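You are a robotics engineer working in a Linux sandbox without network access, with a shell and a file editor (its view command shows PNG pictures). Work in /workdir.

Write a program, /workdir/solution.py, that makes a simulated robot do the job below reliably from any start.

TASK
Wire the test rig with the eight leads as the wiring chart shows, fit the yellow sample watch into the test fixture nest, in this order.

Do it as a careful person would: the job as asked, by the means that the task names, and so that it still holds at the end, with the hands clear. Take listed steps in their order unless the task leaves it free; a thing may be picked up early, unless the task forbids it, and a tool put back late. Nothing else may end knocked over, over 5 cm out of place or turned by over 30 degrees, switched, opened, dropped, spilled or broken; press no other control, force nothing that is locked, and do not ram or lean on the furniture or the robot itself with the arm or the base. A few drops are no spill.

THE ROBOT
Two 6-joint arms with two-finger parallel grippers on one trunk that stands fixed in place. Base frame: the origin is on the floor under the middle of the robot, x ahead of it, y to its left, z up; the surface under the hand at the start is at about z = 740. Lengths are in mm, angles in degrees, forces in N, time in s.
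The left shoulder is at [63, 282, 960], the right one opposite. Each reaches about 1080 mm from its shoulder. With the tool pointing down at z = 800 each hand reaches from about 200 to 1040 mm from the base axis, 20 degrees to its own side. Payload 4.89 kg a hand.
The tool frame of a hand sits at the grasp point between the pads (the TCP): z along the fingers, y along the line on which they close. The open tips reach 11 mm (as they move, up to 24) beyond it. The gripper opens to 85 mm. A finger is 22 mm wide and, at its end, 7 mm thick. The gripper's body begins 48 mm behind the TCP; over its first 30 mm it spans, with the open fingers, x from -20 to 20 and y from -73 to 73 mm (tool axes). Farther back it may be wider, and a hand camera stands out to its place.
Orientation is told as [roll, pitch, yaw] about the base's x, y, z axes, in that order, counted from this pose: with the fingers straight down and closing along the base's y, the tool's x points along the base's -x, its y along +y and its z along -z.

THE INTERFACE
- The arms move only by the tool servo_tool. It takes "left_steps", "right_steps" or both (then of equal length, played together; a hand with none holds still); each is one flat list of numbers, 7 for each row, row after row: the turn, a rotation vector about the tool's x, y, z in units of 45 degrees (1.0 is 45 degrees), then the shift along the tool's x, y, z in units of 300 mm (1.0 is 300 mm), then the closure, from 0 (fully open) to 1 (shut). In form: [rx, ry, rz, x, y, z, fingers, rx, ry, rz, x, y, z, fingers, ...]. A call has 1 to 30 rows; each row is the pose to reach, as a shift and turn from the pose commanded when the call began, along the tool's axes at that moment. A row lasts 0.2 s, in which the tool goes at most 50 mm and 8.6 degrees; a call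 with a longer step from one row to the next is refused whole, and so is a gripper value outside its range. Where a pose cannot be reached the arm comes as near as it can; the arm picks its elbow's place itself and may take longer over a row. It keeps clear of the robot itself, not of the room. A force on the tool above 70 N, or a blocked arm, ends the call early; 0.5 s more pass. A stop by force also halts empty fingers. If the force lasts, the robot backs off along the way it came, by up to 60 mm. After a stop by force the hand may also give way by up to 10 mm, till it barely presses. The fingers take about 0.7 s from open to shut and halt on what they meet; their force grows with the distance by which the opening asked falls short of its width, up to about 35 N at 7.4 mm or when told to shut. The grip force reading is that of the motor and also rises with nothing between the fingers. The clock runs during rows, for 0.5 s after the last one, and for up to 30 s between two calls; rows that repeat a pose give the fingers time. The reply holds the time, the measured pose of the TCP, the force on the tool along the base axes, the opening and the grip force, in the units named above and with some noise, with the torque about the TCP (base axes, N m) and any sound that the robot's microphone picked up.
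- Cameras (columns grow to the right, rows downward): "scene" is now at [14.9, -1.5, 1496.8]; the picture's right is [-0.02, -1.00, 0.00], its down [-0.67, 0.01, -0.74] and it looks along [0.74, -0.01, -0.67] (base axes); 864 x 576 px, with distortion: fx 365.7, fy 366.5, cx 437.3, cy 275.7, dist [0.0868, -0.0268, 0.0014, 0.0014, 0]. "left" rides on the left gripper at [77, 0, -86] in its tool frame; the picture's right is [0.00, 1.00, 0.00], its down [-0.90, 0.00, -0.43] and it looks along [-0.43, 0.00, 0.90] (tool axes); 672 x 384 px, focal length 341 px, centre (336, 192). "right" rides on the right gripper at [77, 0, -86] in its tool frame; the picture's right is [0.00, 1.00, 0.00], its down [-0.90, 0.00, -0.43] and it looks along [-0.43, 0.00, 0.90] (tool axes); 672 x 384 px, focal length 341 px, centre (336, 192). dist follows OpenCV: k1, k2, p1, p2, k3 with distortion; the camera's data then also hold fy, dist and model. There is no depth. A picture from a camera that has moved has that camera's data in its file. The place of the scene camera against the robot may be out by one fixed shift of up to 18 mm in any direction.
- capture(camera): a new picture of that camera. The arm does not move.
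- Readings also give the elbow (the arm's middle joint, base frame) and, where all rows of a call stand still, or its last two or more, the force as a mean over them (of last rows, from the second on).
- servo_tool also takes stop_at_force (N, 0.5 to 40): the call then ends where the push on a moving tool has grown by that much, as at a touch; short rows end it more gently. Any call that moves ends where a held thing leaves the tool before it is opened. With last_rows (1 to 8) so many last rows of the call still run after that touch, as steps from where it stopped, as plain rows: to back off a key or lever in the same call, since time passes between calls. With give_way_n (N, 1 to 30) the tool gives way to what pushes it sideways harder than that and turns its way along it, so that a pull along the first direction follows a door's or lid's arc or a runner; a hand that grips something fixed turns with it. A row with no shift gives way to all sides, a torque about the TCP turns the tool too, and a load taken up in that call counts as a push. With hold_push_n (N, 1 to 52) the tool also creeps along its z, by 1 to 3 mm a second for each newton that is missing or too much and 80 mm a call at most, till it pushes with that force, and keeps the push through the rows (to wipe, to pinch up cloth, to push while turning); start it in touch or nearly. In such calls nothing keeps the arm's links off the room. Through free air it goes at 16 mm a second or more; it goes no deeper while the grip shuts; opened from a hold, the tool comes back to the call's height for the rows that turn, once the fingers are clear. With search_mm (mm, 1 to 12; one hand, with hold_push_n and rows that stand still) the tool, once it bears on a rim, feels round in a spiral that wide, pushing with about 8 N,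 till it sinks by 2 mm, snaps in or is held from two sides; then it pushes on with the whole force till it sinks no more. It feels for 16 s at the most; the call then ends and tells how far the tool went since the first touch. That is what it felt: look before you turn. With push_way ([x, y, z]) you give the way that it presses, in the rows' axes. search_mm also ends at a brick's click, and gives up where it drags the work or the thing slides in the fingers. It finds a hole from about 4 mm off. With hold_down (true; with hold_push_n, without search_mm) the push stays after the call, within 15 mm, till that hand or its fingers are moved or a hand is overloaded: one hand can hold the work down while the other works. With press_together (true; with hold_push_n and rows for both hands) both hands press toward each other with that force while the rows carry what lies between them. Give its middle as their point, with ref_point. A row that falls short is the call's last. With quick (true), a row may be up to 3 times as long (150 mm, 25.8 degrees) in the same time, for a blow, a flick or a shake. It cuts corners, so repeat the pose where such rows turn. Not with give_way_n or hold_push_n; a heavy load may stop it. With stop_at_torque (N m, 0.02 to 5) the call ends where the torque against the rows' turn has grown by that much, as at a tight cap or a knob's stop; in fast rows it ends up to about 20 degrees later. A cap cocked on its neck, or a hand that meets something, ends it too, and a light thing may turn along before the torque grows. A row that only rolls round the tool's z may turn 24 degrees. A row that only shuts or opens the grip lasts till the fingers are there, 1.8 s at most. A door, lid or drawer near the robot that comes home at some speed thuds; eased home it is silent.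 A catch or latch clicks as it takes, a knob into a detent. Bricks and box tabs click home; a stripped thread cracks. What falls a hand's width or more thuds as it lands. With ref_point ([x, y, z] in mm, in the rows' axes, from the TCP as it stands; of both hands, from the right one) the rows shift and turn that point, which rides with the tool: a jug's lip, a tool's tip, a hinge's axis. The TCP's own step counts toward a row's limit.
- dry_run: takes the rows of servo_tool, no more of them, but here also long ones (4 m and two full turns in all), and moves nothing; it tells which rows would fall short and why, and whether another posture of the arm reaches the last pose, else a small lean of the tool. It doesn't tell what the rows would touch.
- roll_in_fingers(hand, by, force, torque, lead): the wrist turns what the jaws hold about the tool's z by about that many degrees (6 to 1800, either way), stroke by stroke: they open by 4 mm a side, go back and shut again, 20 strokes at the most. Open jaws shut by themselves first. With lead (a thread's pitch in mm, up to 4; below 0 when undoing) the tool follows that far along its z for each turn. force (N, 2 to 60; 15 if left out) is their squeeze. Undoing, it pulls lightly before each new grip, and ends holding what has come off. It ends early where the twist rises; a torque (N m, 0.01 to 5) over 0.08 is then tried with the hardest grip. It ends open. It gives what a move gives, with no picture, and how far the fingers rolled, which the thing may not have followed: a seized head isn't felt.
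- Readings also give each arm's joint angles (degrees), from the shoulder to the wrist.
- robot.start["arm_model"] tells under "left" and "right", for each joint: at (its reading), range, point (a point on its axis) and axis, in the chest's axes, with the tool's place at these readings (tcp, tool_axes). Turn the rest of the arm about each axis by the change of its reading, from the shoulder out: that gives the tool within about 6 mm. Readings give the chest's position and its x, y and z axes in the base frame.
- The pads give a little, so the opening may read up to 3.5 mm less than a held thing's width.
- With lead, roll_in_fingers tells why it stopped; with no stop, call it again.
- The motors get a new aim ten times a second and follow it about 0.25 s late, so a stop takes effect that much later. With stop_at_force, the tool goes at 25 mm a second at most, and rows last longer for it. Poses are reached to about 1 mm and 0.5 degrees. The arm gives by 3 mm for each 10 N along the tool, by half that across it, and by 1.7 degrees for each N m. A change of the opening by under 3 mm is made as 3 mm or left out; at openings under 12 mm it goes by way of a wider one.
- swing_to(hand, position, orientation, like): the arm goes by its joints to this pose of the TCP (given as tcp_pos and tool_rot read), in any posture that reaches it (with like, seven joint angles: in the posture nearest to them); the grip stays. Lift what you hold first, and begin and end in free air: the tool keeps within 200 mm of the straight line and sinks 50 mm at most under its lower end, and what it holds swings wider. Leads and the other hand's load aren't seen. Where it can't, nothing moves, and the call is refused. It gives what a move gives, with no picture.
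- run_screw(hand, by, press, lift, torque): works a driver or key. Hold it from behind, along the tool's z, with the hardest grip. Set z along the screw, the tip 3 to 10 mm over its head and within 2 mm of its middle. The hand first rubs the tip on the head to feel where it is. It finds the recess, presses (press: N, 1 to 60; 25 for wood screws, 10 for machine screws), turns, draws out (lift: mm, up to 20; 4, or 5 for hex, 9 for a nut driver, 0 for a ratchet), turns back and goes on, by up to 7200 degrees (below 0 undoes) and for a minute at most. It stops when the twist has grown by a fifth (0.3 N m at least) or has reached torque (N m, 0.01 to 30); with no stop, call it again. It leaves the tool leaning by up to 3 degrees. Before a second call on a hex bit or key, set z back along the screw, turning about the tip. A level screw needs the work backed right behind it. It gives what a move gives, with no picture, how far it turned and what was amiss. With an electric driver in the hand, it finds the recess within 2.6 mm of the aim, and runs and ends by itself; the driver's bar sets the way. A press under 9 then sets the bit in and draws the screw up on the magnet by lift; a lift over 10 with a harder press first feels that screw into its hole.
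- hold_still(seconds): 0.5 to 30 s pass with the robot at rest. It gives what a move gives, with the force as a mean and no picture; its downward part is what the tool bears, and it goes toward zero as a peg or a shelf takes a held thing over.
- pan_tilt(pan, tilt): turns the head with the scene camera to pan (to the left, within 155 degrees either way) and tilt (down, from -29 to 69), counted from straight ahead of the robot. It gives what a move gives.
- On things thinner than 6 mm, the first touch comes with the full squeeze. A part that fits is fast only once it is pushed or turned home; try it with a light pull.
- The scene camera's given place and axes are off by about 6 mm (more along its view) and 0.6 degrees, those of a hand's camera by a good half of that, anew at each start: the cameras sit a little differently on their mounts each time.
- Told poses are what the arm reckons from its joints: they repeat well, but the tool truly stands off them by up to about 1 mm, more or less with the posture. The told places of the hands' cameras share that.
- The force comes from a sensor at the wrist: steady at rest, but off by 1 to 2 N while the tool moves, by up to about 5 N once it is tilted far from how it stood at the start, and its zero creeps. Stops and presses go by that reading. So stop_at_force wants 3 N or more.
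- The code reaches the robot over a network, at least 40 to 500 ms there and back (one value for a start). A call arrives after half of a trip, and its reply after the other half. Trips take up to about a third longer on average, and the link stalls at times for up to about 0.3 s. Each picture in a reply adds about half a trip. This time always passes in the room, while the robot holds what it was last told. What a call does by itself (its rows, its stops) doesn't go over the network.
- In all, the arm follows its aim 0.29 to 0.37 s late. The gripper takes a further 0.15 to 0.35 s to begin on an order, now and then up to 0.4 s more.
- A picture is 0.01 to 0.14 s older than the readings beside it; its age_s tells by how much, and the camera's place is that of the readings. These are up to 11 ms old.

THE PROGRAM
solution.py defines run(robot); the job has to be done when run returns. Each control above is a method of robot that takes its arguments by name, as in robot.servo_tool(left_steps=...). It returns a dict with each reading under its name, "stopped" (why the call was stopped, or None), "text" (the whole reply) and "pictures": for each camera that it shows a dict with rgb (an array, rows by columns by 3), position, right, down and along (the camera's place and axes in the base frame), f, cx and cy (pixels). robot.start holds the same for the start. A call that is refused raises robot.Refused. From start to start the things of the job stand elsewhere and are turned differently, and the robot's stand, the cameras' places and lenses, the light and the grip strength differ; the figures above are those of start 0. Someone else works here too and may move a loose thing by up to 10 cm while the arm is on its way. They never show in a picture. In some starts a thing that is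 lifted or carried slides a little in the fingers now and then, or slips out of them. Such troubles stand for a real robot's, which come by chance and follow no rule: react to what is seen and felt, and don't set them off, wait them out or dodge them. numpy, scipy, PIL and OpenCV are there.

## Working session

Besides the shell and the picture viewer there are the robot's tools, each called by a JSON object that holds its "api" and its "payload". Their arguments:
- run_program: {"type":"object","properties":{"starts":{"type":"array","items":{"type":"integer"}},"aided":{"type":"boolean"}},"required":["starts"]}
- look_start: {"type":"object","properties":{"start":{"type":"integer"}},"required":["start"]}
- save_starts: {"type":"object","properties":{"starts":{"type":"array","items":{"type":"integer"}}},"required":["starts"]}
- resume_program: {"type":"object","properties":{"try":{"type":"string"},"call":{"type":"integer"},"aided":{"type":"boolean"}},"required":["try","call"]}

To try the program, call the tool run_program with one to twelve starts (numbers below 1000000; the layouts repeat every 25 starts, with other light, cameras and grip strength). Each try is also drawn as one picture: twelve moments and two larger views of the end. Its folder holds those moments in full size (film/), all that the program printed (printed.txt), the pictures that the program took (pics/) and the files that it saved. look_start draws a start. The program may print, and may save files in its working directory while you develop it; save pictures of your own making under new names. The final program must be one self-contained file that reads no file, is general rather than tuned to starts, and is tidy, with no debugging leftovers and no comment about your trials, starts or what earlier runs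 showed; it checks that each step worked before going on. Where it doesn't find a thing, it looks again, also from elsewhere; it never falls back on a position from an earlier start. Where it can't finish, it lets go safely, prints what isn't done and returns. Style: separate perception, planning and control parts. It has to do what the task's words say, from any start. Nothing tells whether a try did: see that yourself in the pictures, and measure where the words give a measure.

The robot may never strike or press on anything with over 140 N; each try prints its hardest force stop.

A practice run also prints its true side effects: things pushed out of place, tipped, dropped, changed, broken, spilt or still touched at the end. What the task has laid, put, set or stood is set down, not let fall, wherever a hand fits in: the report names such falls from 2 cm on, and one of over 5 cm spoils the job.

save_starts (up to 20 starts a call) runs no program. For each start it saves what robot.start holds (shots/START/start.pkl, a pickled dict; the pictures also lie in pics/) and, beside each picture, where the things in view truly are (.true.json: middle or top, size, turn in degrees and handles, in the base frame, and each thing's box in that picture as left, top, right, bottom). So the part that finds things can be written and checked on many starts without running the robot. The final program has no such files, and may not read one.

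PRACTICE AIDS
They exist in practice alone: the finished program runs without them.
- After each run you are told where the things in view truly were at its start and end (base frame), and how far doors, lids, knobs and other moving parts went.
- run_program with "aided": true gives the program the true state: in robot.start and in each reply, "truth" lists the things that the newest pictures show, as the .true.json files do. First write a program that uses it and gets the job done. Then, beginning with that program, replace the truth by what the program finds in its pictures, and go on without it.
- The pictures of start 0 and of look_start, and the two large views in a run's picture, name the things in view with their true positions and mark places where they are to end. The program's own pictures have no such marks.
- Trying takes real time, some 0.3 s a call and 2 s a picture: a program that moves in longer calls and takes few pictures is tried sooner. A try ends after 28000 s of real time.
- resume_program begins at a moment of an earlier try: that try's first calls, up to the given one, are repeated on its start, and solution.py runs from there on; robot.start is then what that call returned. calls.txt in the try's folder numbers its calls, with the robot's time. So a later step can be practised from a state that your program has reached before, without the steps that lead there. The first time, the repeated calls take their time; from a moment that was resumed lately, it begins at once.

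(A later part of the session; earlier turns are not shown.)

View /workdir/tmp/m.png

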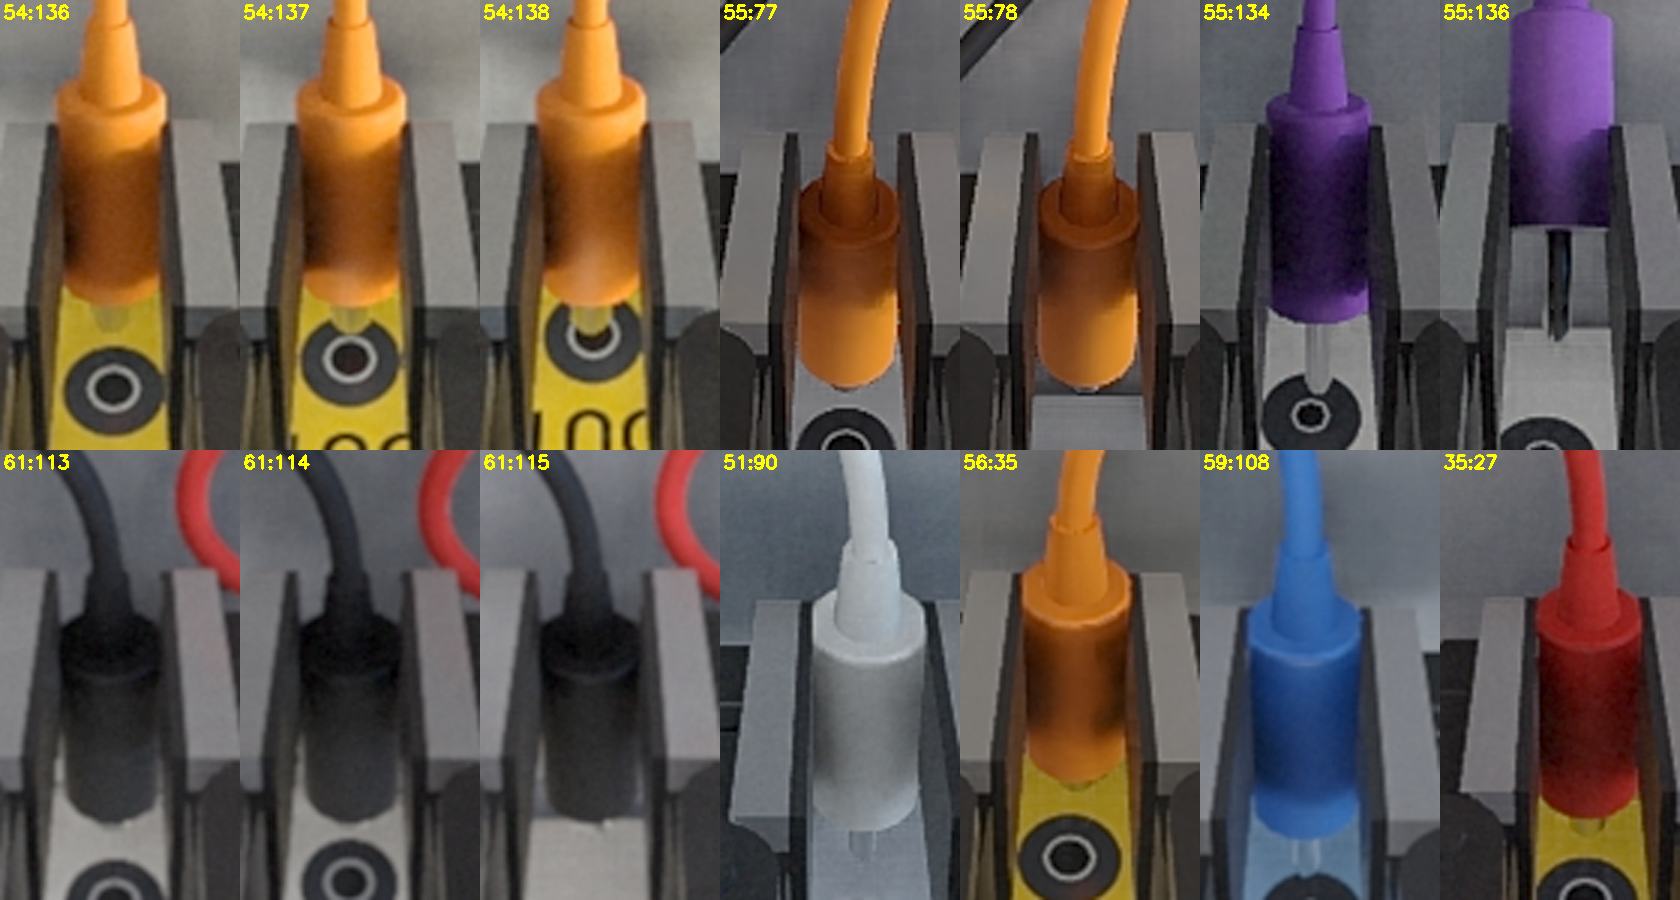

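```bash
cd /workdir && ./dev/build.sh && wc -l src/*.py solution.py && cat src/00_head.py src/05_debug.py src/10_geometry.py src/20_view.py src/21_colour.py
```

```text
    83 src/00_head.py
    18 src/05_debug.py
    84 src/10_geometry.py
    66 src/20_view.py
   169 src/21_colour.py
    92 src/22_rig.py
   186 src/23_plugs.py
    79 src/24_watch.py
   126 src/25_bench.py
    60 src/30_reach.py
   137 src/31_plan.py
   114 src/32_floor.py
    90 src/33_order.py
    27 src/34_watchplan.py
   131 src/40_arm.py
   439 src/50_work.py
   195 src/60_job.py
  2096 solution.py
  4192 total
"""Wire the test rig as its chart shows, then fit the sample watch into the nest.

The parts are: what is known of the things, geometry, perception, planning,
control and the job itself. Lengths are in mm, angles in degrees, forces in N.
"""
import itertools
from collections import Counter
from contextlib import suppress
from dataclasses import dataclass, replace
from functools import lru_cache

import cv2
import numpy as np
from scipy import ndimage
from scipy.optimize import least_squares
from scipy.spatial.transform import Rotation

# ---------------------------------------------------------------------------
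# What is known of the things
# ---------------------------------------------------------------------------

CHART = {
    "red": ("supply +", "meter in"),
    "black": ("supply -", "fixture bat-"),
    "yellow": ("supply 5 V", "fixture chg"),
    "orange": ("meter out", "fixture bat+"),
    "blue": ("logger data", "fixture data"),
    "white": ("logger clk", "fixture clk"),
    "green": ("tester out", "fixture mic"),
    "purple": ("tester in", "fixture spk"),
}
LEAD_OF = {socket: colour for colour, sockets in CHART.items() for socket in sockets}

# The rig's frame sits in its middle socket: x into the boxes, y to the left, z up.
SOCKETS = {
    "supply +": 387.0, "supply -": 345.0, "supply 5 V": 303.0,
    "meter in": 236.0, "meter out": 194.0,
    "fixture bat+": 126.0, "fixture bat-": 84.0, "fixture chg": 42.0, "fixture data": 0.0,
    "fixture clk": -42.0, "fixture mic": -84.0, "fixture spk": -126.0,
    "logger data": -194.0, "logger clk": -236.0,
    "tester out": -303.0, "tester in": -345.0,
}
SOCKET_HEIGHT = 30.0
SOCKET_RADIUS = 8.0
BOXES = (  # right side, left side and top
    (275.0, 415.0, 71.0), (168.0, 262.0, 56.0), (-151.0, 151.0, 41.0),
    (-262.0, -168.0, 56.0), (-371.0, -277.0, 56.0),
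)
BOX_DEPTH = 110.0
CHART_STAND = 125.0
NEST = np.array([33.0, 0.0, 40.0])
BENCH_HEIGHT = 740.0
BENCH_FRONT = -284.0
BENCH_HALF = 700.0

# A plug's frame sits in the middle of its body, with x toward the pin.
PLUG_RADIUS = 7.0
PLUG_HALF = 14.0
SLEEVE = 10.0
PIN = {colour: 10.0 if colour in ("red", "black", "yellow", "orange") else 14.0 for colour in CHART}
HOME_GAP = 1.8
CORD_RADIUS = 2.0
CORD_LENGTH = 330.0
HANG_OFFSET = 65.0  # a lead hangs this far behind the plug by which it is held,
LEAD_HANG = 352.0  # and this far down
PAYING_OUT = (  # a lead's way from where its plug lands, and the heights at which the cord stays slack
    (-25.0, 0.0, 30.0, 100.0, 180.0, 260.0, 330.0), (365.0, 340.0, 310.0, 275.0, 220.0, 147.0, 70.0))
LAID_LENGTH = 340.0  # from plug to plug when it lies loosely straight

# The watch is fixed on a black base; its frame sits in the middle of the glass.
WATCH_CASE = np.array([39.0, 32.5, 0.0])
WATCH_BASE = np.array([47.0, 40.0, 18.0])
WATCH_HEIGHT = 28.5
WATCH_RIM = 2.7
WATCH_CORNER = 7.0

FULL_OPENING = 85.0
LOOK_OPENING = 45.0
WATCH_OPENING = 49.0
FINGER_HALF = 11.0
LIFT = 55.0
CAMERA_PLACE = np.array([77.0, 0.0, -86.0])

import time as _time
_T0 = _time.time()
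np.set_printoptions(suppress=True, precision=1, linewidth=200)
_LOG = []
def log(*words):
    _LOG.append(f"{_time.time() - _T0:4.0f} " + " ".join(str(w) for w in words))
    if "STARTS" not in globals():
        open("log.txt", "a").write(_LOG[-1] + "\n")
OBSERVE = False
_COVERS = []
def log_cover(bench):
    col = dict(red=(0,0,220),black=(0,0,0),yellow=(0,220,230),orange=(0,130,255),blue=(220,80,0),white=(255,255,255),green=(0,160,0),purple=(170,0,140))
    im = np.full(bench.cover["red"].shape + (3,), 150, np.uint8)
    for c in col: im[bench.cover[c]] = col[c]
    im = np.ascontiguousarray(im[::-1, ::-1]); im[0] = 60
    cv2.putText(im, str(sum(" pic " in l for l in _LOG)), (3, 132), 0, .5, (0, 0, 0), 1)
    _COVERS.append(im)
    cv2.imwrite("covers.png", np.vstack(_COVERS))

# ---------------------------------------------------------------------------
# Geometry
# ---------------------------------------------------------------------------

X, Y, Z = np.eye(3)
FINGERS_DOWN = np.diag([-1.0, 1.0, -1.0])


def unit(vector):
    return np.asarray(vector, float) / np.linalg.norm(vector)


def wrap(angle):
    return (angle + 180.0) % 360.0 - 180.0


def turn(axis, angle):
    return Rotation.from_rotvec(np.asarray(axis, float) * angle, degrees=True).as_matrix()


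def frame(position=(0.0, 0.0, 0.0), axes=np.eye(3)):
    pose = np.eye(4)
    pose[:3, :3], pose[:3, 3] = axes, position
    return pose


def small_frame(six):
    """A frame from a shift and a rotation vector."""
    return frame(six[:3], Rotation.from_rotvec(six[3:6], degrees=True).as_matrix())


def shifted(pose, by):
    return frame(pose[:3, 3] + by, pose[:3, :3])


def inverse(pose):
    return frame(-pose[:3, :3].T @ pose[:3, 3], pose[:3, :3].T)


def apply(pose, points):
    return np.asarray(points, float) @ pose[:3, :3].T + pose[:3, 3]


def turn_between(start, end):
    return Rotation.from_matrix(start[:3, :3].T @ end[:3, :3]).as_rotvec(degrees=True)


def between(start, end, share):
    position = start[:3, 3] + share * (end[:3, 3] - start[:3, 3])
    return frame(position, start[:3, :3] @ turn(turn_between(start, end), share))


def heading_of(vector):
    return float(np.degrees(np.arctan2(vector[1], vector[0])))


def tool_axes(heading, lean=0.0, bank=0.0):
    """Axes of a hand whose camera looks along a heading, the fingers leaning that way."""
    return turn(Z, heading) @ turn(X, bank) @ turn(Y, -lean) @ FINGERS_DOWN


def grid(*ranges):
    return np.stack(np.meshgrid(*ranges, indexing="ij"), -1)


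def tip_reach(opening):
    """How far the fingertips reach beyond the TCP."""
    return float(np.interp(opening, [0, 22, 30, 50, 70, 85], [24.2, 24.2, 23.6, 21.0, 16.5, 11.0]))


def hand_pieces(opening):
    """The hand as convex pieces, each given by its corners in the tool frame."""
    half, tip = opening / 2, tip_reach(opening)
    pieces = []
    for side in (-1, 1):
        pad = [(11, half, tip), (11, half + 8, tip), (11, half, tip - 37), (11, half + 12, tip - 37)]
        links = [(14, half, tip - 37), (14, half + 26, tip - 44), (20, 8, -60), (20, 62 + opening / 7, -68)]
        for outline in (pad, links):
            pieces.append(np.array([(x * s, y * side, z) for x, y, z in outline for s in (-1, 1)], float))
    pieces.append(grid([-57.0, 100.0], [-16.0, 16.0], [-130.0, -84.0]).reshape(-1, 3))
    pieces.append(grid([-42.0, 42.0], [-42.0, 42.0], [-200.0, -92.0]).reshape(-1, 3))
    return pieces


# ---------------------------------------------------------------------------
# Perception: pictures
# ---------------------------------------------------------------------------

class View:
    """A picture of a hand camera with the camera's corrected place."""

    def __init__(self, picture, mount, tool, opening):
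        self.rgb = np.ascontiguousarray(picture["rgb"]).astype(np.float32)
        self.focal = float(picture["f"])
        self.centre = np.array([picture["cx"], picture["cy"]], float)
        axes = np.column_stack([picture["right"], picture["down"], picture["along"]])
        self.told = frame(picture["position"], Rotation.from_matrix(axes).as_matrix())
        self.tool, self.opening = tool, opening
        self.remount(mount)

    def remount(self, mount):
        self.camera = self.told @ mount
        self.eye = self.camera[:3, 3]
        hidden = np.zeros(self.rgb.shape[:2], np.uint8)
        for piece in hand_pieces(self.opening)[:4]:
            corners = np.round(self.project(apply(self.tool, piece))).astype(np.int32)
            cv2.fillConvexPoly(hidden, cv2.convexHull(corners), 1)
        self.clear = 1.0 - cv2.dilate(hidden, np.ones((9, 9), np.uint8)).astype(np.float32)

    def project(self, points, camera=None):
        local = apply(inverse(self.camera if camera is None else camera), points)
        return self.centre + self.focal * local[..., :2] / np.maximum(local[..., 2:], 1.0)

    def rays(self, pixels):
        flat = (np.asarray(pixels, float) - self.centre) / self.focal
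        return np.concatenate([flat, np.ones_like(flat[..., :1])], -1) @ self.camera[:3, :3].T

    def at_height(self, pixels, height):
        rays = self.rays(pixels)
        return self.eye + rays * (height - self.eye[2]) / np.minimum(rays[..., 2:], -1e-3)

    def sample(self, image, points):
        """The image's values where a row or a grid of points appears; zero outside the picture."""
        pixels = np.clip(self.project(points), -1e4, 1e4).astype(np.float32)
        if pixels.ndim == 2:
            return cv2.remap(image, pixels[None], None, cv2.INTER_LINEAR)[0]
        return cv2.remap(image, pixels, None, cv2.INTER_LINEAR)

    def sees(self, points):
        return self.sample(self.clear, points) > 0.5

    def grey(self):
        return self.rgb.mean(2)


def peaks(response, least, spacing):
    """Indices of the local maxima above a level, the highest first."""
    tops = np.argwhere((response == ndimage.maximum_filter(response, spacing)) & (response > least))
    return tops[np.argsort(-response[tuple(tops.T)])]


def fine_peak(response):
    """The highest point of a map to a fraction of a cell, or None where it lies on the rim."""
    row, column = np.unravel_index(np.argmax(response), response.shape)
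    if not (0 < row < response.shape[0] - 1 and 0 < column < response.shape[1] - 1):
        return None
    lines = (response[row - 1:row + 2, column], response[row, column - 1:column + 2])
    return np.array([row, column]) + [(a - c) / (2 * (a - 2 * b + c) - 1e-9) for a, b, c in lines]



# ---------------------------------------------------------------------------
# Perception: colours and outlines
# ---------------------------------------------------------------------------

HUES = {  # from, to and the usual saturation, against the bench's grey
    "red": (-25.0, 13.5, 0.75), "orange": (13.5, 39.0, 0.65), "yellow": (39.0, 85.0, 0.68),
    "green": (95.0, 175.0, 0.46), "blue": (-175.0, -116.0, 0.58), "purple": (-116.0, -45.0, 0.45),
}


def ramp(values, start, end):
    return np.clip((values - start) / (end - start), 0.0, 1.0).astype(np.float32)


class Colours:
    """How strongly each pixel of a view shows the colour of each lead."""

    def __init__(self, view, rig):
        self.view, self.scale = view, view.focal / (view.eye[2] - BENCH_HEIGHT)
        rows, columns = view.rgb.shape[:2]
        spots = view.at_height(grid(np.arange(rows), np.arange(columns))[..., ::-1], BENCH_HEIGHT)
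        spots = apply(inverse(rig), spots)
        self.bench = (view.clear > 0.5) & (spots[..., 0] > BENCH_FRONT) & (spots[..., 0] < -4.0)
        self.bench &= np.abs(spots[..., 1]) < BENCH_HALF
        plain = self.bench if self.bench.mean() > 0.03 else view.clear > 0.5
        tint = np.median(view.rgb[plain], axis=0)
        smooth = cv2.GaussianBlur(view.rgb, (0, 0), 0.7) / tint
        red, green, blue = np.moveaxis(smooth, -1, 0)
        warm, cold = red - (green + blue) / 2, (green - blue) * 0.866
        self.hue = np.degrees(np.arctan2(cold, warm))
        self.saturation = np.hypot(warm, cold) / np.maximum(smooth.max(-1), 0.45)
        self.yellowness = np.minimum(red, green) - blue
        light = smooth.mean(-1)
        level = self.bench_level(light, plain & (self.saturation < 0.15) & (light > 0.36))
        self.shade, self.darkness = light / level, -np.log(np.clip(smooth.max(-1) / level, 0.06, 1.1))
        self.brightest = np.clip(np.mean(250.0 / tint) / level, 1.12, 1.5)
        self.paints = {}

    def bench_level(self, light, plain):
        """The bench's brightness all over the picture, shadows included."""
        weight = plain[::4, ::4].astype(np.float32)
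        small = light[::4, ::4]
        filling = (cv2.GaussianBlur(small * weight, (0, 0), 4) + 1e-4) / (cv2.GaussianBlur(weight, (0, 0), 4) + 1e-4)
        filled = np.clip(np.where(weight > 0, small, filling) * 128, 1, 255).astype(np.uint8)
        window = int(np.clip(5.5 * self.scale, 4, 20)) * 2 + 1
        level = cv2.GaussianBlur(cv2.medianBlur(filled, window).astype(np.float32), (0, 0), 1.5)
        return cv2.resize(level, light.shape[::-1]) / 128

    def paint(self, colour):
        if colour not in self.paints:
            neutral = ramp(self.saturation, 0.32, 0.18)
            if colour == "white":
                paint = ramp((self.shade - 1) / (self.brightest - 1), 0.15, 0.8) * neutral
            elif colour == "black":
                size = int(2.5 * self.scale) * 2 + 1
                gloss = cv2.getStructuringElement(cv2.MORPH_ELLIPSE, (size, size))
                paint = cv2.morphologyEx(ramp(self.darkness, 0.25, 0.7), cv2.MORPH_CLOSE, gloss) * neutral
            else:
                start, end, usual = HUES[colour]
                paint = ramp(self.saturation, 0.2 * usual, 0.9 * usual)
                paint *= ramp(self.hue, start - 3, start + 3) * ramp(self.hue, end + 3, end - 3)
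            self.paints[colour] = paint
        return self.paints[colour]

    def relief(self, colour):
        """An image that falls off at the edges of things of that colour."""
        if colour == "dark":
            return 1.0 - np.minimum(self.shade, 1.3)
        if colour == "not yellow":
            return -self.yellowness
        return self.darkness if colour == "black" else self.paint(colour)

    def shows(self, colour, points):
        """The colour's strength at some points, and whether each is in view."""
        return self.view.sample(self.paint(colour), points), self.view.sees(points)


def outline(view, pose, pieces):
    """Points round a thing of convex pieces as a view shows it, with their outward directions.

    The points are in the thing's frame, the directions in the picture.
    """
    shadows = [view.project(apply(pose, piece)).astype(np.float32) for piece in pieces]
    hulls = [cv2.convexHull(shadow, returnPoints=False).ravel() for shadow in shadows]
    points, outward = [], []
    for index, (piece, shadow, hull) in enumerate(zip(pieces, shadows, hulls)):
        ring = np.append(hull, hull[0])
        sides = np.diff(shadow[ring], axis=0)
        lengths = np.append(0.0, np.cumsum(np.linalg.norm(sides, axis=1)))
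        places = np.linspace(0.0, lengths[-1], int(np.clip(lengths[-1] / 2, 12, 90)), endpoint=False)
        rim = np.column_stack([np.interp(places, lengths, piece[ring, axis]) for axis in range(3)])
        along = sides[np.searchsorted(lengths, places, "right") - 1]
        normals = along[:, ::-1] * [1, -1] / np.linalg.norm(along, axis=1, keepdims=True)
        beyond = view.project(apply(pose, rim)) + 1.5 * normals
        free = np.ones(len(rim), bool)
        for other in set(range(len(pieces))) - {index}:
            polygon = shadows[other][hulls[other]]
            free &= [cv2.pointPolygonTest(polygon, tuple(map(float, pixel)), True) < -0.5 for pixel in beyond]
        points.append(rim[free])
        outward.append(normals[free])
    return np.concatenate(points), np.concatenate(outward)


def find_edges(paint, pixels, outward, reach):
    """Where the paint ends along each outward direction, and how sharply."""
    offsets = np.arange(-reach - 1.5, reach + 1.6, 0.5)
    lines = (pixels[:, None] + offsets[:, None] * outward[:, None]).astype(np.float32)
    profile = cv2.remap(paint, lines[..., 0], lines[..., 1], cv2.INTER_LINEAR)
    drop = np.maximum(profile[:, :-6] - profile[:, 6:], 0.0)
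    offsets = offsets[3:-3]
    best = offsets[np.argmax(drop * np.exp(-0.5 * (offsets / reach) ** 2), axis=1)]
    weights = drop ** 3 * (np.abs(offsets - best[:, None]) <= 1.5) + 1e-9
    found = (weights * offsets).sum(1) / weights.sum(1)
    return pixels + found[:, None] * outward, weights.max(1) ** (1 / 3)


def search_outline(picture, colour, pieces, pose, shifts, angles):
    """The pose among some shifts and turns whose outline runs best along the colour's edges, and how well."""
    view, relief = picture.view, cv2.GaussianBlur(picture.relief(colour), (0, 0), 0.8)
    slopes = np.dstack([cv2.Sobel(relief, cv2.CV_32F, *order, scale=-0.125) for order in ((1, 0), (0, 1))])
    slopes /= np.linalg.norm(slopes, axis=-1, keepdims=True) + 0.06
    best = (pose, 0.0)
    for angle in angles:
        turned = pose @ frame(axes=turn(Z, angle))
        points, outward = outline(view, turned, pieces)
        points = apply(turned, points) + (shifts @ pose[:3, :3].T)[:, None]
        agreement = np.maximum((view.sample(slopes, points) * outward).sum(-1), 0.0) ** 2
        seen = view.sees(points)
        scores = (agreement * seen).sum(1) / np.maximum(seen.sum(1), 0.7 * seen.shape[1])
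        if scores.max() > best[1]:
            best = (shifted(turned, pose[:3, :3] @ shifts[scores.argmax()]), float(scores.max()))
    return best


def fit_outline(pictures, colour, pieces, pose, spread, reaches=(3.0, 2.0)):
    """Move a thing till its outline lies on the edges of its colour in some pictures.

    The spread tells how far it may shift and turn along its own axes. Returns the pose
    and the share of the outline in view that found an edge.
    """
    values, spread = np.zeros(7), np.append(spread, 0.5)
    for reach in reaches:
        marks = []
        for picture in pictures:
            view, placed = picture.view, pose @ small_frame(values)
            points, outward = outline(view, placed, pieces)
            seen = view.sees(apply(placed, points))
            if seen.sum() >= 8:
                points, outward = points[seen], outward[seen]
                edges, sharpness = find_edges(picture.relief(colour), view.project(apply(placed, points)), outward, reach)
                marks.append((view, points, outward, edges, ramp(sharpness, 0.08, 0.35)))
        if not marks:
            return pose, 0.0

        def misses(trial):
            moved = pose @ small_frame(trial)
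            return np.concatenate([((view.project(apply(moved, points)) - edges) * outward).sum(1) + trial[6]
                                   for view, points, outward, edges, _ in marks])

        trust = np.concatenate([mark[4] for mark in marks])
        for _ in range(3):
            now = misses(values)
            slopes = np.column_stack([(misses(values + 0.01 * step) - now) / 0.01 for step in np.eye(7)])
            weights = trust / (1 + (now / (0.4 * reach)) ** 2) / 1.5 ** 2
            values = values - np.linalg.solve(slopes.T @ (slopes * weights[:, None]) + np.diag(spread ** -2.0),
                                              slopes.T @ (weights * now) + values / spread ** 2)
    return pose @ small_frame(values), float(np.mean(trust * (np.abs(misses(values)) < 1.3)))
```

```bash
cd /workdir && cat src/50_work.py
```

```text
# ---------------------------------------------------------------------------
# Control: handling plugs and the watch
# ---------------------------------------------------------------------------

@dataclass
class Held:
    """What the fingers hold: its name, its pose in the tool frame and, for a plug, its colour."""
    name: str
    pose: np.ndarray
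    colour: str = None


class Worker:
    """A calibrated arm and the things that it can do on the bench."""

    CALIBRATION = (  # place in the rig's frame, heading, lean and bank of the left hand
        (-100, 280, 70, 0, 35, 0), (-110, 160, 90, -40, 50, -20), (-60, 130, 110, -30, 50, 25),
        (-80, 140, 70, -60, 0, 25), (-80, 160, 60, 0, 0, -25), (-80, 120, 90, 60, 0, 0), (-110, 120, 90, 50, 50, 0),
    )
    SURVEY_LINE = (0.0, 130.0, 260.0, 390.0, 520.0)
    SURVEYS = ((-188.0, 0.0), (-240.0, 65.0), (-140.0, -65.0))
    POKES = ((0.0, 0.0), (0.0, 1.8), (0.0, -1.8), (1.6, 0.0), (-1.6, 0.0), (0.0, 3.6), (0.0, -3.6))
    ROCKS = (0.0, 0.0, 3.0, 6.0, 0.0, -3.0, -6.0, 0.0)
    NEST_TRIES = ((0.0, 0.0), (2.0, 0.0), (-2.0, 0.0), (0.0, 1.5), (0.0, -1.5), (4.0, 0.0), (-4.0, 0.0))

    def __init__(self, arm, rig, bench):
        self.arm, self.bench = arm, bench
        self.rig, arm.mount = self.calibrated(rig)
        self.room = Room(arm.reach, self.rig, bench)
        self.held, self.grasp = None, None
        np.save(arm.side + "_cal.npy", np.array([self.rig, arm.mount]))  # log

    def calibrated(self, rig):
        """The rig's frame and the camera's mount, from looks at the sockets."""
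        arm, views = self.arm, []
        for aside in (0.0, 60.0, -40.0):
            for x, y, z, heading, lean, bank in self.CALIBRATION:
                axes = tool_axes(heading * arm.outward, lean, bank * arm.outward)
                arm.move(rig @ frame([x, (y + aside) * arm.outward, z], axes), opening=FULL_OPENING)
                views.append(arm.look())
            fitted = calibrate(views, rig)
            if fitted is not None:
                return fitted
        raise Trouble(f"the {arm.side} camera could not be matched to the sockets")

    def picture(self):
        return Colours(self.arm.look(), self.rig)

    def survey(self, again):
        """Pictures of this arm's half of the bench and of the rig's front; from other places when looking again."""
        ahead, aside = self.SURVEYS[again % len(self.SURVEYS)]
        poses = [self.rig @ frame([ahead, (y + aside) * self.arm.outward, 165.0], tool_axes(0.0)) for y in self.SURVEY_LINE]
        poses = [pose for pose in poses if self.arm.reach.allows(pose)]
        if abs(poses[-1][1, 3] - self.arm.aim[1, 3]) < abs(poses[0][1, 3] - self.arm.aim[1, 3]):
            poses.reverse()
        pictures = []
        for pose in poses:
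            self.arm.cross_to(pose, FULL_OPENING)
            pictures.append(self.picture())
        return pictures

    def rise(self, opening):
        """Open the fingers, draw them off along their length and go up, shedding a cord that clings to them."""
        arm = self.arm
        arm.move(opening=opening)
        self.held = None
        low = arm.aim
        for roll in (0.0, 40.0, -40.0):
            clear = arm.reach.nearest(low, low @ frame(-32.0 * Z, turn(Z, roll)))
            if not arm.move(clear, arm.raised(clear), step=25.0, guard=10.0):
                return
            arm.move(low @ frame(-8.0 * Z), step=25.0, guard=20.0, loaded=True)
        raise Trouble(f"the {arm.side} hand is caught in a cord")

    # Plugs

    def examine(self, plug, socket):
        """Look at a plug from right above; return it as now seen, with the picture."""
        for _ in range(3):
            grasp = plan_grasp(self.room, plug, socket)
            first = plug.heading + (grasp.twist if grasp else 0.0)
            poses = self.room.viewpoints(plug.place, (first, first + 12, first - 12, first + 180, 0.0), (0.0, 12.0, 25.0),
                                         165.0, 11.0)
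            pose = next(poses, None)
            if pose is None:
                raise Trouble(f"there is no view of the {plug.colour} plug")
            self.arm.cross_to(pose, LOOK_OPENING)
            picture = self.picture()
            found = (find_plugs(picture, self.rig, plug.colour, plug.place, 30.0)
                     or find_plugs(picture, self.rig, plug.colour, plug.place, 130.0))
            if not found:
                break
            seen = min(found, key=lambda other: np.linalg.norm(other.place - plug.place))
            log(" seen", seen.place, round(seen.heading), round(seen.likeness, 2), "moved", seen.place - plug.place)
            if np.linalg.norm(seen.place - plug.place) < 22.0 and abs(wrap(seen.heading - plug.heading)) < 40.0:
                return seen, picture
            plug = seen
        raise Trouble(f"the {plug.colour} plug is not where it was")

    def take(self, plug, grasp, first_picture):
        """Grip and lift a plug."""
        arm = self.arm
        hover = shifted(grasp.tool(plug.pose), 40.0 * Z)
        arm.travel(shifted(hover, max(arm.aim[2, 3] - hover[2, 3], 0.0) * Z), hover, opening=grasp.opening, pause=1)
        fitted = refit_plug([first_picture, self.picture()], plug)
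        if fitted is None:
            raise Trouble(f"the {plug.colour} plug has moved")
        bench_height = self.room.bench_height(fitted.place)
        height = fitted.place[2] - PLUG_RADIUS - bench_height
        flat = height < 1.8 and abs(fitted.pose[2, 0]) < 0.07
        log(" fit", fitted.place - plug.place, "height", round(height, 1), "pitch", round(np.degrees(fitted.pose[2, 0]), 1), round(fitted.likeness, 2))
        pose = frame(fitted.place - height * Z, turn(Z, fitted.heading)) if flat else fitted.pose
        tool = grasp.tool(pose)
        if not arm.reach.allows(tool, 3.0):
            raise Trouble(f"the {plug.colour} plug lies out of reach")
        arm.settle(shifted(tool, 18.0 * Z))
        contact, touched = arm.touch_down(shifted(tool, -2.4 * Z * (flat and not grasp.shallow)))
        tips = lowest_tip(contact, grasp.opening) - bench_height
        log(" down", touched, "tips", round(tips, 1), arm.pose[:3, 3] - tool[:3, 3])
        if touched and tips > height + 5.5:
            raise Trouble(f"the fingers came down on something beside the {plug.colour} plug")
        if flat and touched and tips < 1.6:
            pose = shifted(pose, tips * Z)
        self.grip(replace(plug, pose=pose))
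        self.carry(shifted(arm.aim, 20.0 * Z))

    def grip(self, plug):
        self.arm.move(opening=0.0)
        log(" width", self.arm.opening, self.arm.load)
        if abs(self.arm.opening - 2 * PLUG_RADIUS) > 1.2:
            raise Trouble(f"the fingers did not close on the {plug.colour} plug")
        self.held = Held(f"the {plug.colour} plug", grip_of(self.arm.pose, plug.pose), plug.colour)

    def carry(self, *goals, guard=9.0):
        """Move with a thing in hand, gently, since it may be caught in a cord."""
        self.arm.travel(*goals, guard=guard)
        self.check_hold()

    def check_hold(self):
        if not self.arm.holds():
            raise Trouble(f"{self.held.name} slipped out of the fingers")

    def slacken(self):
        """Give way to a cord that pulls at the hand."""
        arm = self.arm
        if np.linalg.norm(arm.load) > 3.0:
            goal = arm.reach.nearest(arm.aim, shifted(arm.aim, 40.0 * unit(arm.load)))
            if self.room.fits(goal, arm.opening, 8.0) and goal[2, 3] > BENCH_HEIGHT + 45.0:
                arm.move(goal, guard=15.0, loaded=True)

    def hoist(self, other, draw):
        """Draw the held plug's lead so far out from under what lies on it, and lift it till it hangs free.

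        The other plug comes off the bench at the given place.
        """
        arm = self.arm
        start, plug = arm.aim, arm.aim @ self.held.pose
        self.bench.forget_lead(self.held.colour)
        ahead = unit(plug[:3, 0] * [1, 1, 0])
        apart = other - plug[:3, 3]
        aside = draw * ahead if np.linalg.norm(apart) < 150.0 else 0.15 * apart
        top = shifted(start, apart + 0.5 * HANG_OFFSET * ahead + (LEAD_HANG + 75.0) * Z)
        out = shifted(start, aside + 130.0 * Z)
        ways = [[shifted(start, 0.4 * aside + 25.0 * Z), out, top]]
        ways += [[shifted(out, by), shifted(top, by)] for by in ([-70.0, 90.0, 0.0], [-70.0, -90.0, 0.0])]
        for way in ways:
            if not arm.move(*(arm.reach.nearest(start, pose) for pose in way), guard=7.0):
                return self.check_hold()
            self.slacken()
        raise Trouble(f"the {self.held.colour} lead is caught")

    def pay_out(self, way):
        """Take a hanging lead to the start of a way, and lay it out along it."""
        self.arm.travel(way[0], step=20.0, pause=3)
        self.watch_me()  # log
        self.carry(*way[1:])
        self.watch_me()  # log

    def watch_me(self):  # log
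        if OBSERVE: self.arm.robot.capture(camera="scene"); log("  pic scene")  # log

    def lay_out(self, socket):
        """Lay a hanging lead's loose plug on a free spot, and bring the held one before a socket."""
        colour = self.held.colour
        plan = plan_tail(self.room, colour, socket, self.held.pose)
        if plan is None:
            raise Trouble(f"there is no room for the loose end of the {colour} lead")
        log(" tail to", plan[1][:3, 3], round(heading_of(plan[1][:3, 0])), round(plan[2], 2))
        self.pay_out(plan[0])

    def berth(self):
        """Lay a hanging lead out of the way."""
        colour = self.held.colour
        way = plan_berth(self.room, colour, self.held.pose)
        if way is None:
            raise Trouble(f"there is no room for the {colour} lead")
        log(" berth", (way[-1] @ self.held.pose)[:3, 3], round(heading_of((way[-1] @ self.held.pose)[:3, 0])))
        self.bench.note_berth(colour)
        self.pay_out([*way[:-1], shifted(way[-1], 16.0 * Z)])
        self.set_down_plug(way[-1])

    def move_tail(self):
        """Lay the held plug of a begun lead where it can be taken better."""
        colour, arm = self.held.colour, self.arm
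        socket = next(socket for socket in CHART[colour] if socket in self.bench.gaps)
        for tail, _ in Floor(self.rig, self.bench, colour).tails(socket):
            tool = tail @ inverse(self.held.pose)
            if arm.reach.allows(shifted(tool, LIFT * Z)) and self.room.allows(tool, 30.0, 8.0):
                self.carry(shifted(arm.aim, 35.0 * Z), shifted(tool, LIFT * Z), shifted(tool, 16.0 * Z))
                return self.set_down_plug(tool)
        raise Trouble(f"there is no better place for the {colour} plug")

    def set_down_plug(self, tool):
        self.arm.touch_down(shifted(tool, -1.0 * Z), 4.0)
        self.rise(26.0)

    def bring(self, socket):
        """Bring the second plug of a lead before its socket, high enough for the bow to come down from above."""
        arm, goal = self.arm, before_socket(self.rig, socket, self.held.pose)
        first = next(other for other in CHART[self.held.colour] if other != socket)
        anchor = apply(self.rig, socket_place(first) - 60.0 * X)
        slack = shifted(arm.aim, 35.0 * unit((anchor - arm.aim[:3, 3]) * [1, 1, 0]) + 45.0 * Z)
        height = np.interp(abs(SOCKETS[first] - SOCKETS[socket]), [220.0, 260.0], [70.0, 15.0])
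        self.carry(arm.reach.nearest(arm.aim, slack), shifted(goal, height * Z), goal)

    def gap_at(self, socket):
        return -apply(inverse(self.rig) @ self.arm.pose, self.held.pose[:3, 3])[0] - PLUG_HALF

    def line_up(self, socket):
        """Hold the plug level before its socket, whichever way it has slid or pitched in the fingers."""
        arm, held = self.arm, self.held
        for _ in range(3):
            self.carry(at_socket(self.rig, socket, held.pose, PIN[held.colour] + 19.0))
            slide, pitch = held_plug(arm.look(), held.pose) or (0.0, 0.0)
            held.pose = held.pose @ frame(slide * X, turn(Y, -pitch * (abs(pitch) > 1.6)))
            if abs(pitch) < 3.0:
                break
        if not (arm.reach.allows(at_socket(self.rig, socket, held.pose, -6.0), 1.5)
                and self.room.fits(at_socket(self.rig, socket, held.pose, 0.0), 2 * PLUG_RADIUS, -2.0)):
            raise Trouble(f"{held.name} sits badly in the fingers")

    def find_hole(self, socket):
        """Poke till the pin enters the socket; return by how much that is off its expected place, or None."""
        arm, grip, pin = self.arm, self.held.pose, PIN[self.held.colour]
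        for offset in self.POKES:
            outside = at_socket(self.rig, socket, grip, pin + 3.5, *offset)
            arm.settle(outside, step=6.0)
            arm.move(at_socket(self.rig, socket, grip, pin - 6.5, *offset), step=2.5, pause=1, loaded=True)
            log(" poke", offset, "depth", round(pin - self.gap_at(socket), 1), "load", arm.load, "off", (arm.pose - arm.aim)[1:3, 3])
            if self.gap_at(socket) < pin - 2.1:
                return offset
            arm.move(outside, step=6.0)
        return None

    def push_home(self, socket, offset):
        """Push, and rock a pin that binds; tell whether the plug snapped in."""
        for rock in self.ROCKS:
            goal = at_socket(self.rig, socket, self.held.pose, np.clip(self.gap_at(socket) - 10.0, -9.0, -4.0), *offset, rock)
            if self.arm.reach.allows(goal, 1.5):
                self.arm.move(goal, step=2.5, pause=1, loaded=True)
                log(" push", rock, "gap", round(self.gap_at(socket), 1), "load", self.arm.load, "off", (self.arm.pose - self.arm.aim)[1:3, 3])
                if "snap" in self.arm.heard:
                    return True
        return False

    def draw_out(self, socket):
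        """Pull the held plug out of its socket."""
        self.arm.move(at_socket(self.rig, socket, self.held.pose, PIN[self.held.colour] + 14.0), step=3.0, pause=1)
        log(" drawn", self.arm.opening)
        self.check_hold()

    def insert(self, socket):
        """Push the held plug home and let go of it."""
        self.carry(at_socket(self.rig, socket, self.held.pose, PIN[self.held.colour] + 16.0, up=14.0))
        for _ in range(2):
            self.line_up(socket)
            offset = self.find_hole(socket)
            if offset is not None and self.push_home(socket, offset):
                self.bench.note_home(socket)
                self.arm.move(self.arm.pose, step=4.0)
                return self.rise(24.0)
            self.draw_out(socket)
        raise Trouble(f"{self.held.name} does not go home in {socket}")

    def unplug(self, socket):
        """Grip a plug in its socket and pull it out."""
        arm, gap = self.arm, self.bench.note_empty(socket)
        plug = Plug(LEAD_OF[socket], self.rig @ frame(socket_place(socket) - (PLUG_HALF + max(gap, 0.0)) * X), 1.0)
        grasp = plan_grasp(self.room, plug, socket)
        if grasp is None or not grasp.direct:
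            raise Trouble(f"there is no grasp of the plug in {socket}")
        tool = grasp.tool(plug.pose)
        arm.cross_to(shifted(tool, 30.0 * Z), grasp.opening)
        arm.settle(shifted(tool, 18.0 * Z))
        if arm.touch_down(tool)[0][2, 3] > tool[2, 3] + 4.0:
            raise Trouble(f"the fingers find no room beside the plug in {socket}")
        self.grip(plug)
        self.draw_out(socket)
        self.carry(before_socket(self.rig, socket, self.held.pose))

    def run_errand(self, plug, socket, choosy):
        """Take a plug into its socket, or else move it or its lead to a better place."""
        self.grasp = None
        begun = len(self.bench.open_sockets(plug.colour)) == 1
        others = [other.place for other in self.bench.loose if other.colour == plug.colour and other is not plug]
        plug, picture = self.examine(plug, socket)
        clutter = Clutter(picture, plug)
        grasp = plan_grasp(self.room, plug, socket, clutter)
        log(" grasp", grasp, clutter.under_own_cord, clutter.crossings)
        if grasp is None or choosy and grasp.cost > 12.0:
            raise Trouble(f"there is no good grasp of the {plug.colour} plug")
        self.grasp = grasp
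        self.take(plug, grasp, picture)
        if not begun:
            self.hoist(others[0] if others else plug.place, 100.0 if self.bench.is_overlaid(plug.colour) else 40.0)
        if not grasp.direct:
            return self.move_tail() if begun else self.berth()
        self.bring(socket) if begun else self.lay_out(socket)
        self.insert(socket)

    def reseat(self, socket):
        """Take out a plug that is not home, and push it in again."""
        self.unplug(socket)
        self.insert(socket)

    def rework(self, socket):
        """Free a lead's loose end by its plugged one, and plug that in again."""
        front = apply(self.rig, socket_place(socket) + [-200.0, 0.0, PLUG_RADIUS - SOCKET_HEIGHT])
        tails = [plug.place for plug in self.bench.loose if plug.colour == LEAD_OF[socket]]
        self.unplug(socket)
        self.hoist(np.minimum(tails[0], [front[0], np.inf, np.inf]) if tails else front, 0.0)
        self.lay_out(socket)
        self.insert(socket)

    def put_down(self):
        """Lay the held plug on the bench after a step that failed."""
        arm = self.arm
        self.slacken()
        if arm.aim[2, 3] > BENCH_HEIGHT + LEAD_HANG:
            with suppress(Trouble):
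                return self.berth()
        here = apply(inverse(self.rig) @ arm.aim, self.held.pose[:3, 3])
        arm.move(arm.reach.nearest(arm.aim, shifted(arm.aim, (np.clip(here[0], -235.0, -75.0) - here[0]) * X)), guard=12.0)
        tool = arm.reach.nearest(arm.aim, shifted(arm.aim, (PLUG_RADIUS - SOCKET_HEIGHT - here[2]) * Z))
        if arm.aim[2, 3] > tool[2, 3] + 20.0:
            arm.move(shifted(tool, 20.0 * Z), guard=12.0)
        self.set_down_plug(tool)

    def let_go(self):
        """Get the hand empty and up after a step that failed."""
        for _ in range(3):
            with suppress(Trouble):
                if self.held is not None and self.arm.holds():
                    self.put_down() if self.held.colour else self.set_down_watch()
                elif self.arm.aim[2, 3] < self.arm.SAFE_HEIGHT - 1.0:
                    self.rise(max(self.arm.opening + 8.0, 22.0))
                self.held = None
                return
        raise Trouble(f"the {self.arm.side} hand cannot get clear")

    # The watch

    def examine_watch(self, watch, again):
        """Look at the watch from two directions, other ones when looking again; return its pose or None."""
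        pictures, sightings = [], []
        for headings, leans in (((0.0, -25.0, 25.0), (0.0, 10.0, 20.0, 30.0)), ((40.0, 25.0, -40.0, 0.0), (30.0, 40.0, 50.0))):
            pose = next(self.room.viewpoints(watch[:3, 3], np.roll(headings, again), leans, 175.0, 12.0), None)
            if pose is None:
                return None
            self.arm.cross_to(pose, LOOK_OPENING)
            pictures.append(self.picture())
            sightings.append(find_watch(pictures[-1], self.rig))
            if sightings[-1] is None:
                return None
            watch = sightings[0]
        watch = place_watch(pictures, sightings)
        log(" watch at", None if watch is None else (apply(inverse(self.rig), watch[:3, 3]), round(heading_of(watch[:3, 0]))))
        return watch

    def take_watch(self, tool, grip):
        arm = self.arm
        arm.cross_to(shifted(tool, 35.0 * Z), WATCH_OPENING)
        arm.settle(shifted(tool, 16.0 * Z))
        contact, touched = arm.touch_down(tool, 4.0)
        log(" watch down", touched, (contact - tool)[:3, 3])
        if contact[2, 3] > tool[2, 3] + 4.0:
            raise Trouble("the fingers came down on something beside the watch")
        arm.move(opening=WATCH_BASE[1] - 9.0, pause=4)
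        log(" watch width", arm.opening, arm.load)
        if abs(arm.opening - WATCH_BASE[1]) > 2.0:
            raise Trouble("the fingers did not close on the watch")
        self.held = Held("the watch", grip_of(arm.pose, tool @ grip))
        self.carry(shifted(arm.aim, 18.0 * Z))

    def move_watch(self, watch):
        """Take the watch to its nest, or as far as the bench before it; return where it should be now."""
        arm, nested, halfway = self.arm, self.rig @ NESTED, self.rig @ BEFORE_NEST
        direct = plan_watch(self.room, watch, nested)
        plan = direct or plan_watch(self.room, watch, halfway)
        if plan is None:
            raise Trouble("the watch cannot be taken where it lies")
        self.take_watch(*plan)
        over, front = (shifted(goal @ inverse(self.held.pose), 18.0 * Z) for goal in (nested, halfway))
        if not direct or np.linalg.norm((over - arm.aim)[:3, 3]) > 60.0:
            self.carry(shifted(arm.aim, min(front[0, 3] - arm.aim[0, 3], 0.0) * X))
            self.carry(front, guard=None)
            if not direct:
                self.set_down_watch()
                return halfway
            self.carry(shifted(over, -160.0 * X), guard=None)
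        self.carry(over)
        self.nest_watch()
        return nested

    def nest_watch(self):
        """Feel the held watch down between the corners of the nest, and let go of it."""
        slide = held_watch(self.picture(), self.held.pose)
        if slide is not None and np.linalg.norm(slide) > 2.2:
            self.held.pose = self.held.pose @ frame(slide)
        arm, nested = self.arm, self.rig @ NESTED @ inverse(self.held.pose)
        for offset in (*self.NEST_TRIES, (0.0, 0.0)):
            goal = shifted(nested, [*offset, 0.0])
            arm.settle(shifted(goal, 9.5 * Z), step=8.0)
            contact, touched = arm.touch_down(shifted(goal, -4.0 * Z), 4.0)
            log(" watch set", offset, touched, (contact - goal)[:3, 3])
            if contact[2, 3] < goal[2, 3] + 2.5:
                break
            arm.move(shifted(arm.aim, 4.0 * Z), step=8.0)
        arm.move(contact, step=2.0, loaded=True)
        self.rise(WATCH_OPENING)

    def set_down_watch(self):
        """Stand the held watch on what is below it."""
        arm = self.arm
        place = (arm.aim @ self.held.pose)[:3, 3]
        arm.touch_down(shifted(arm.aim, (self.room.bench_height(place) + WATCH_HEIGHT - 3.0 - place[2]) * Z), 4.0)
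        self.rise(WATCH_OPENING)
```

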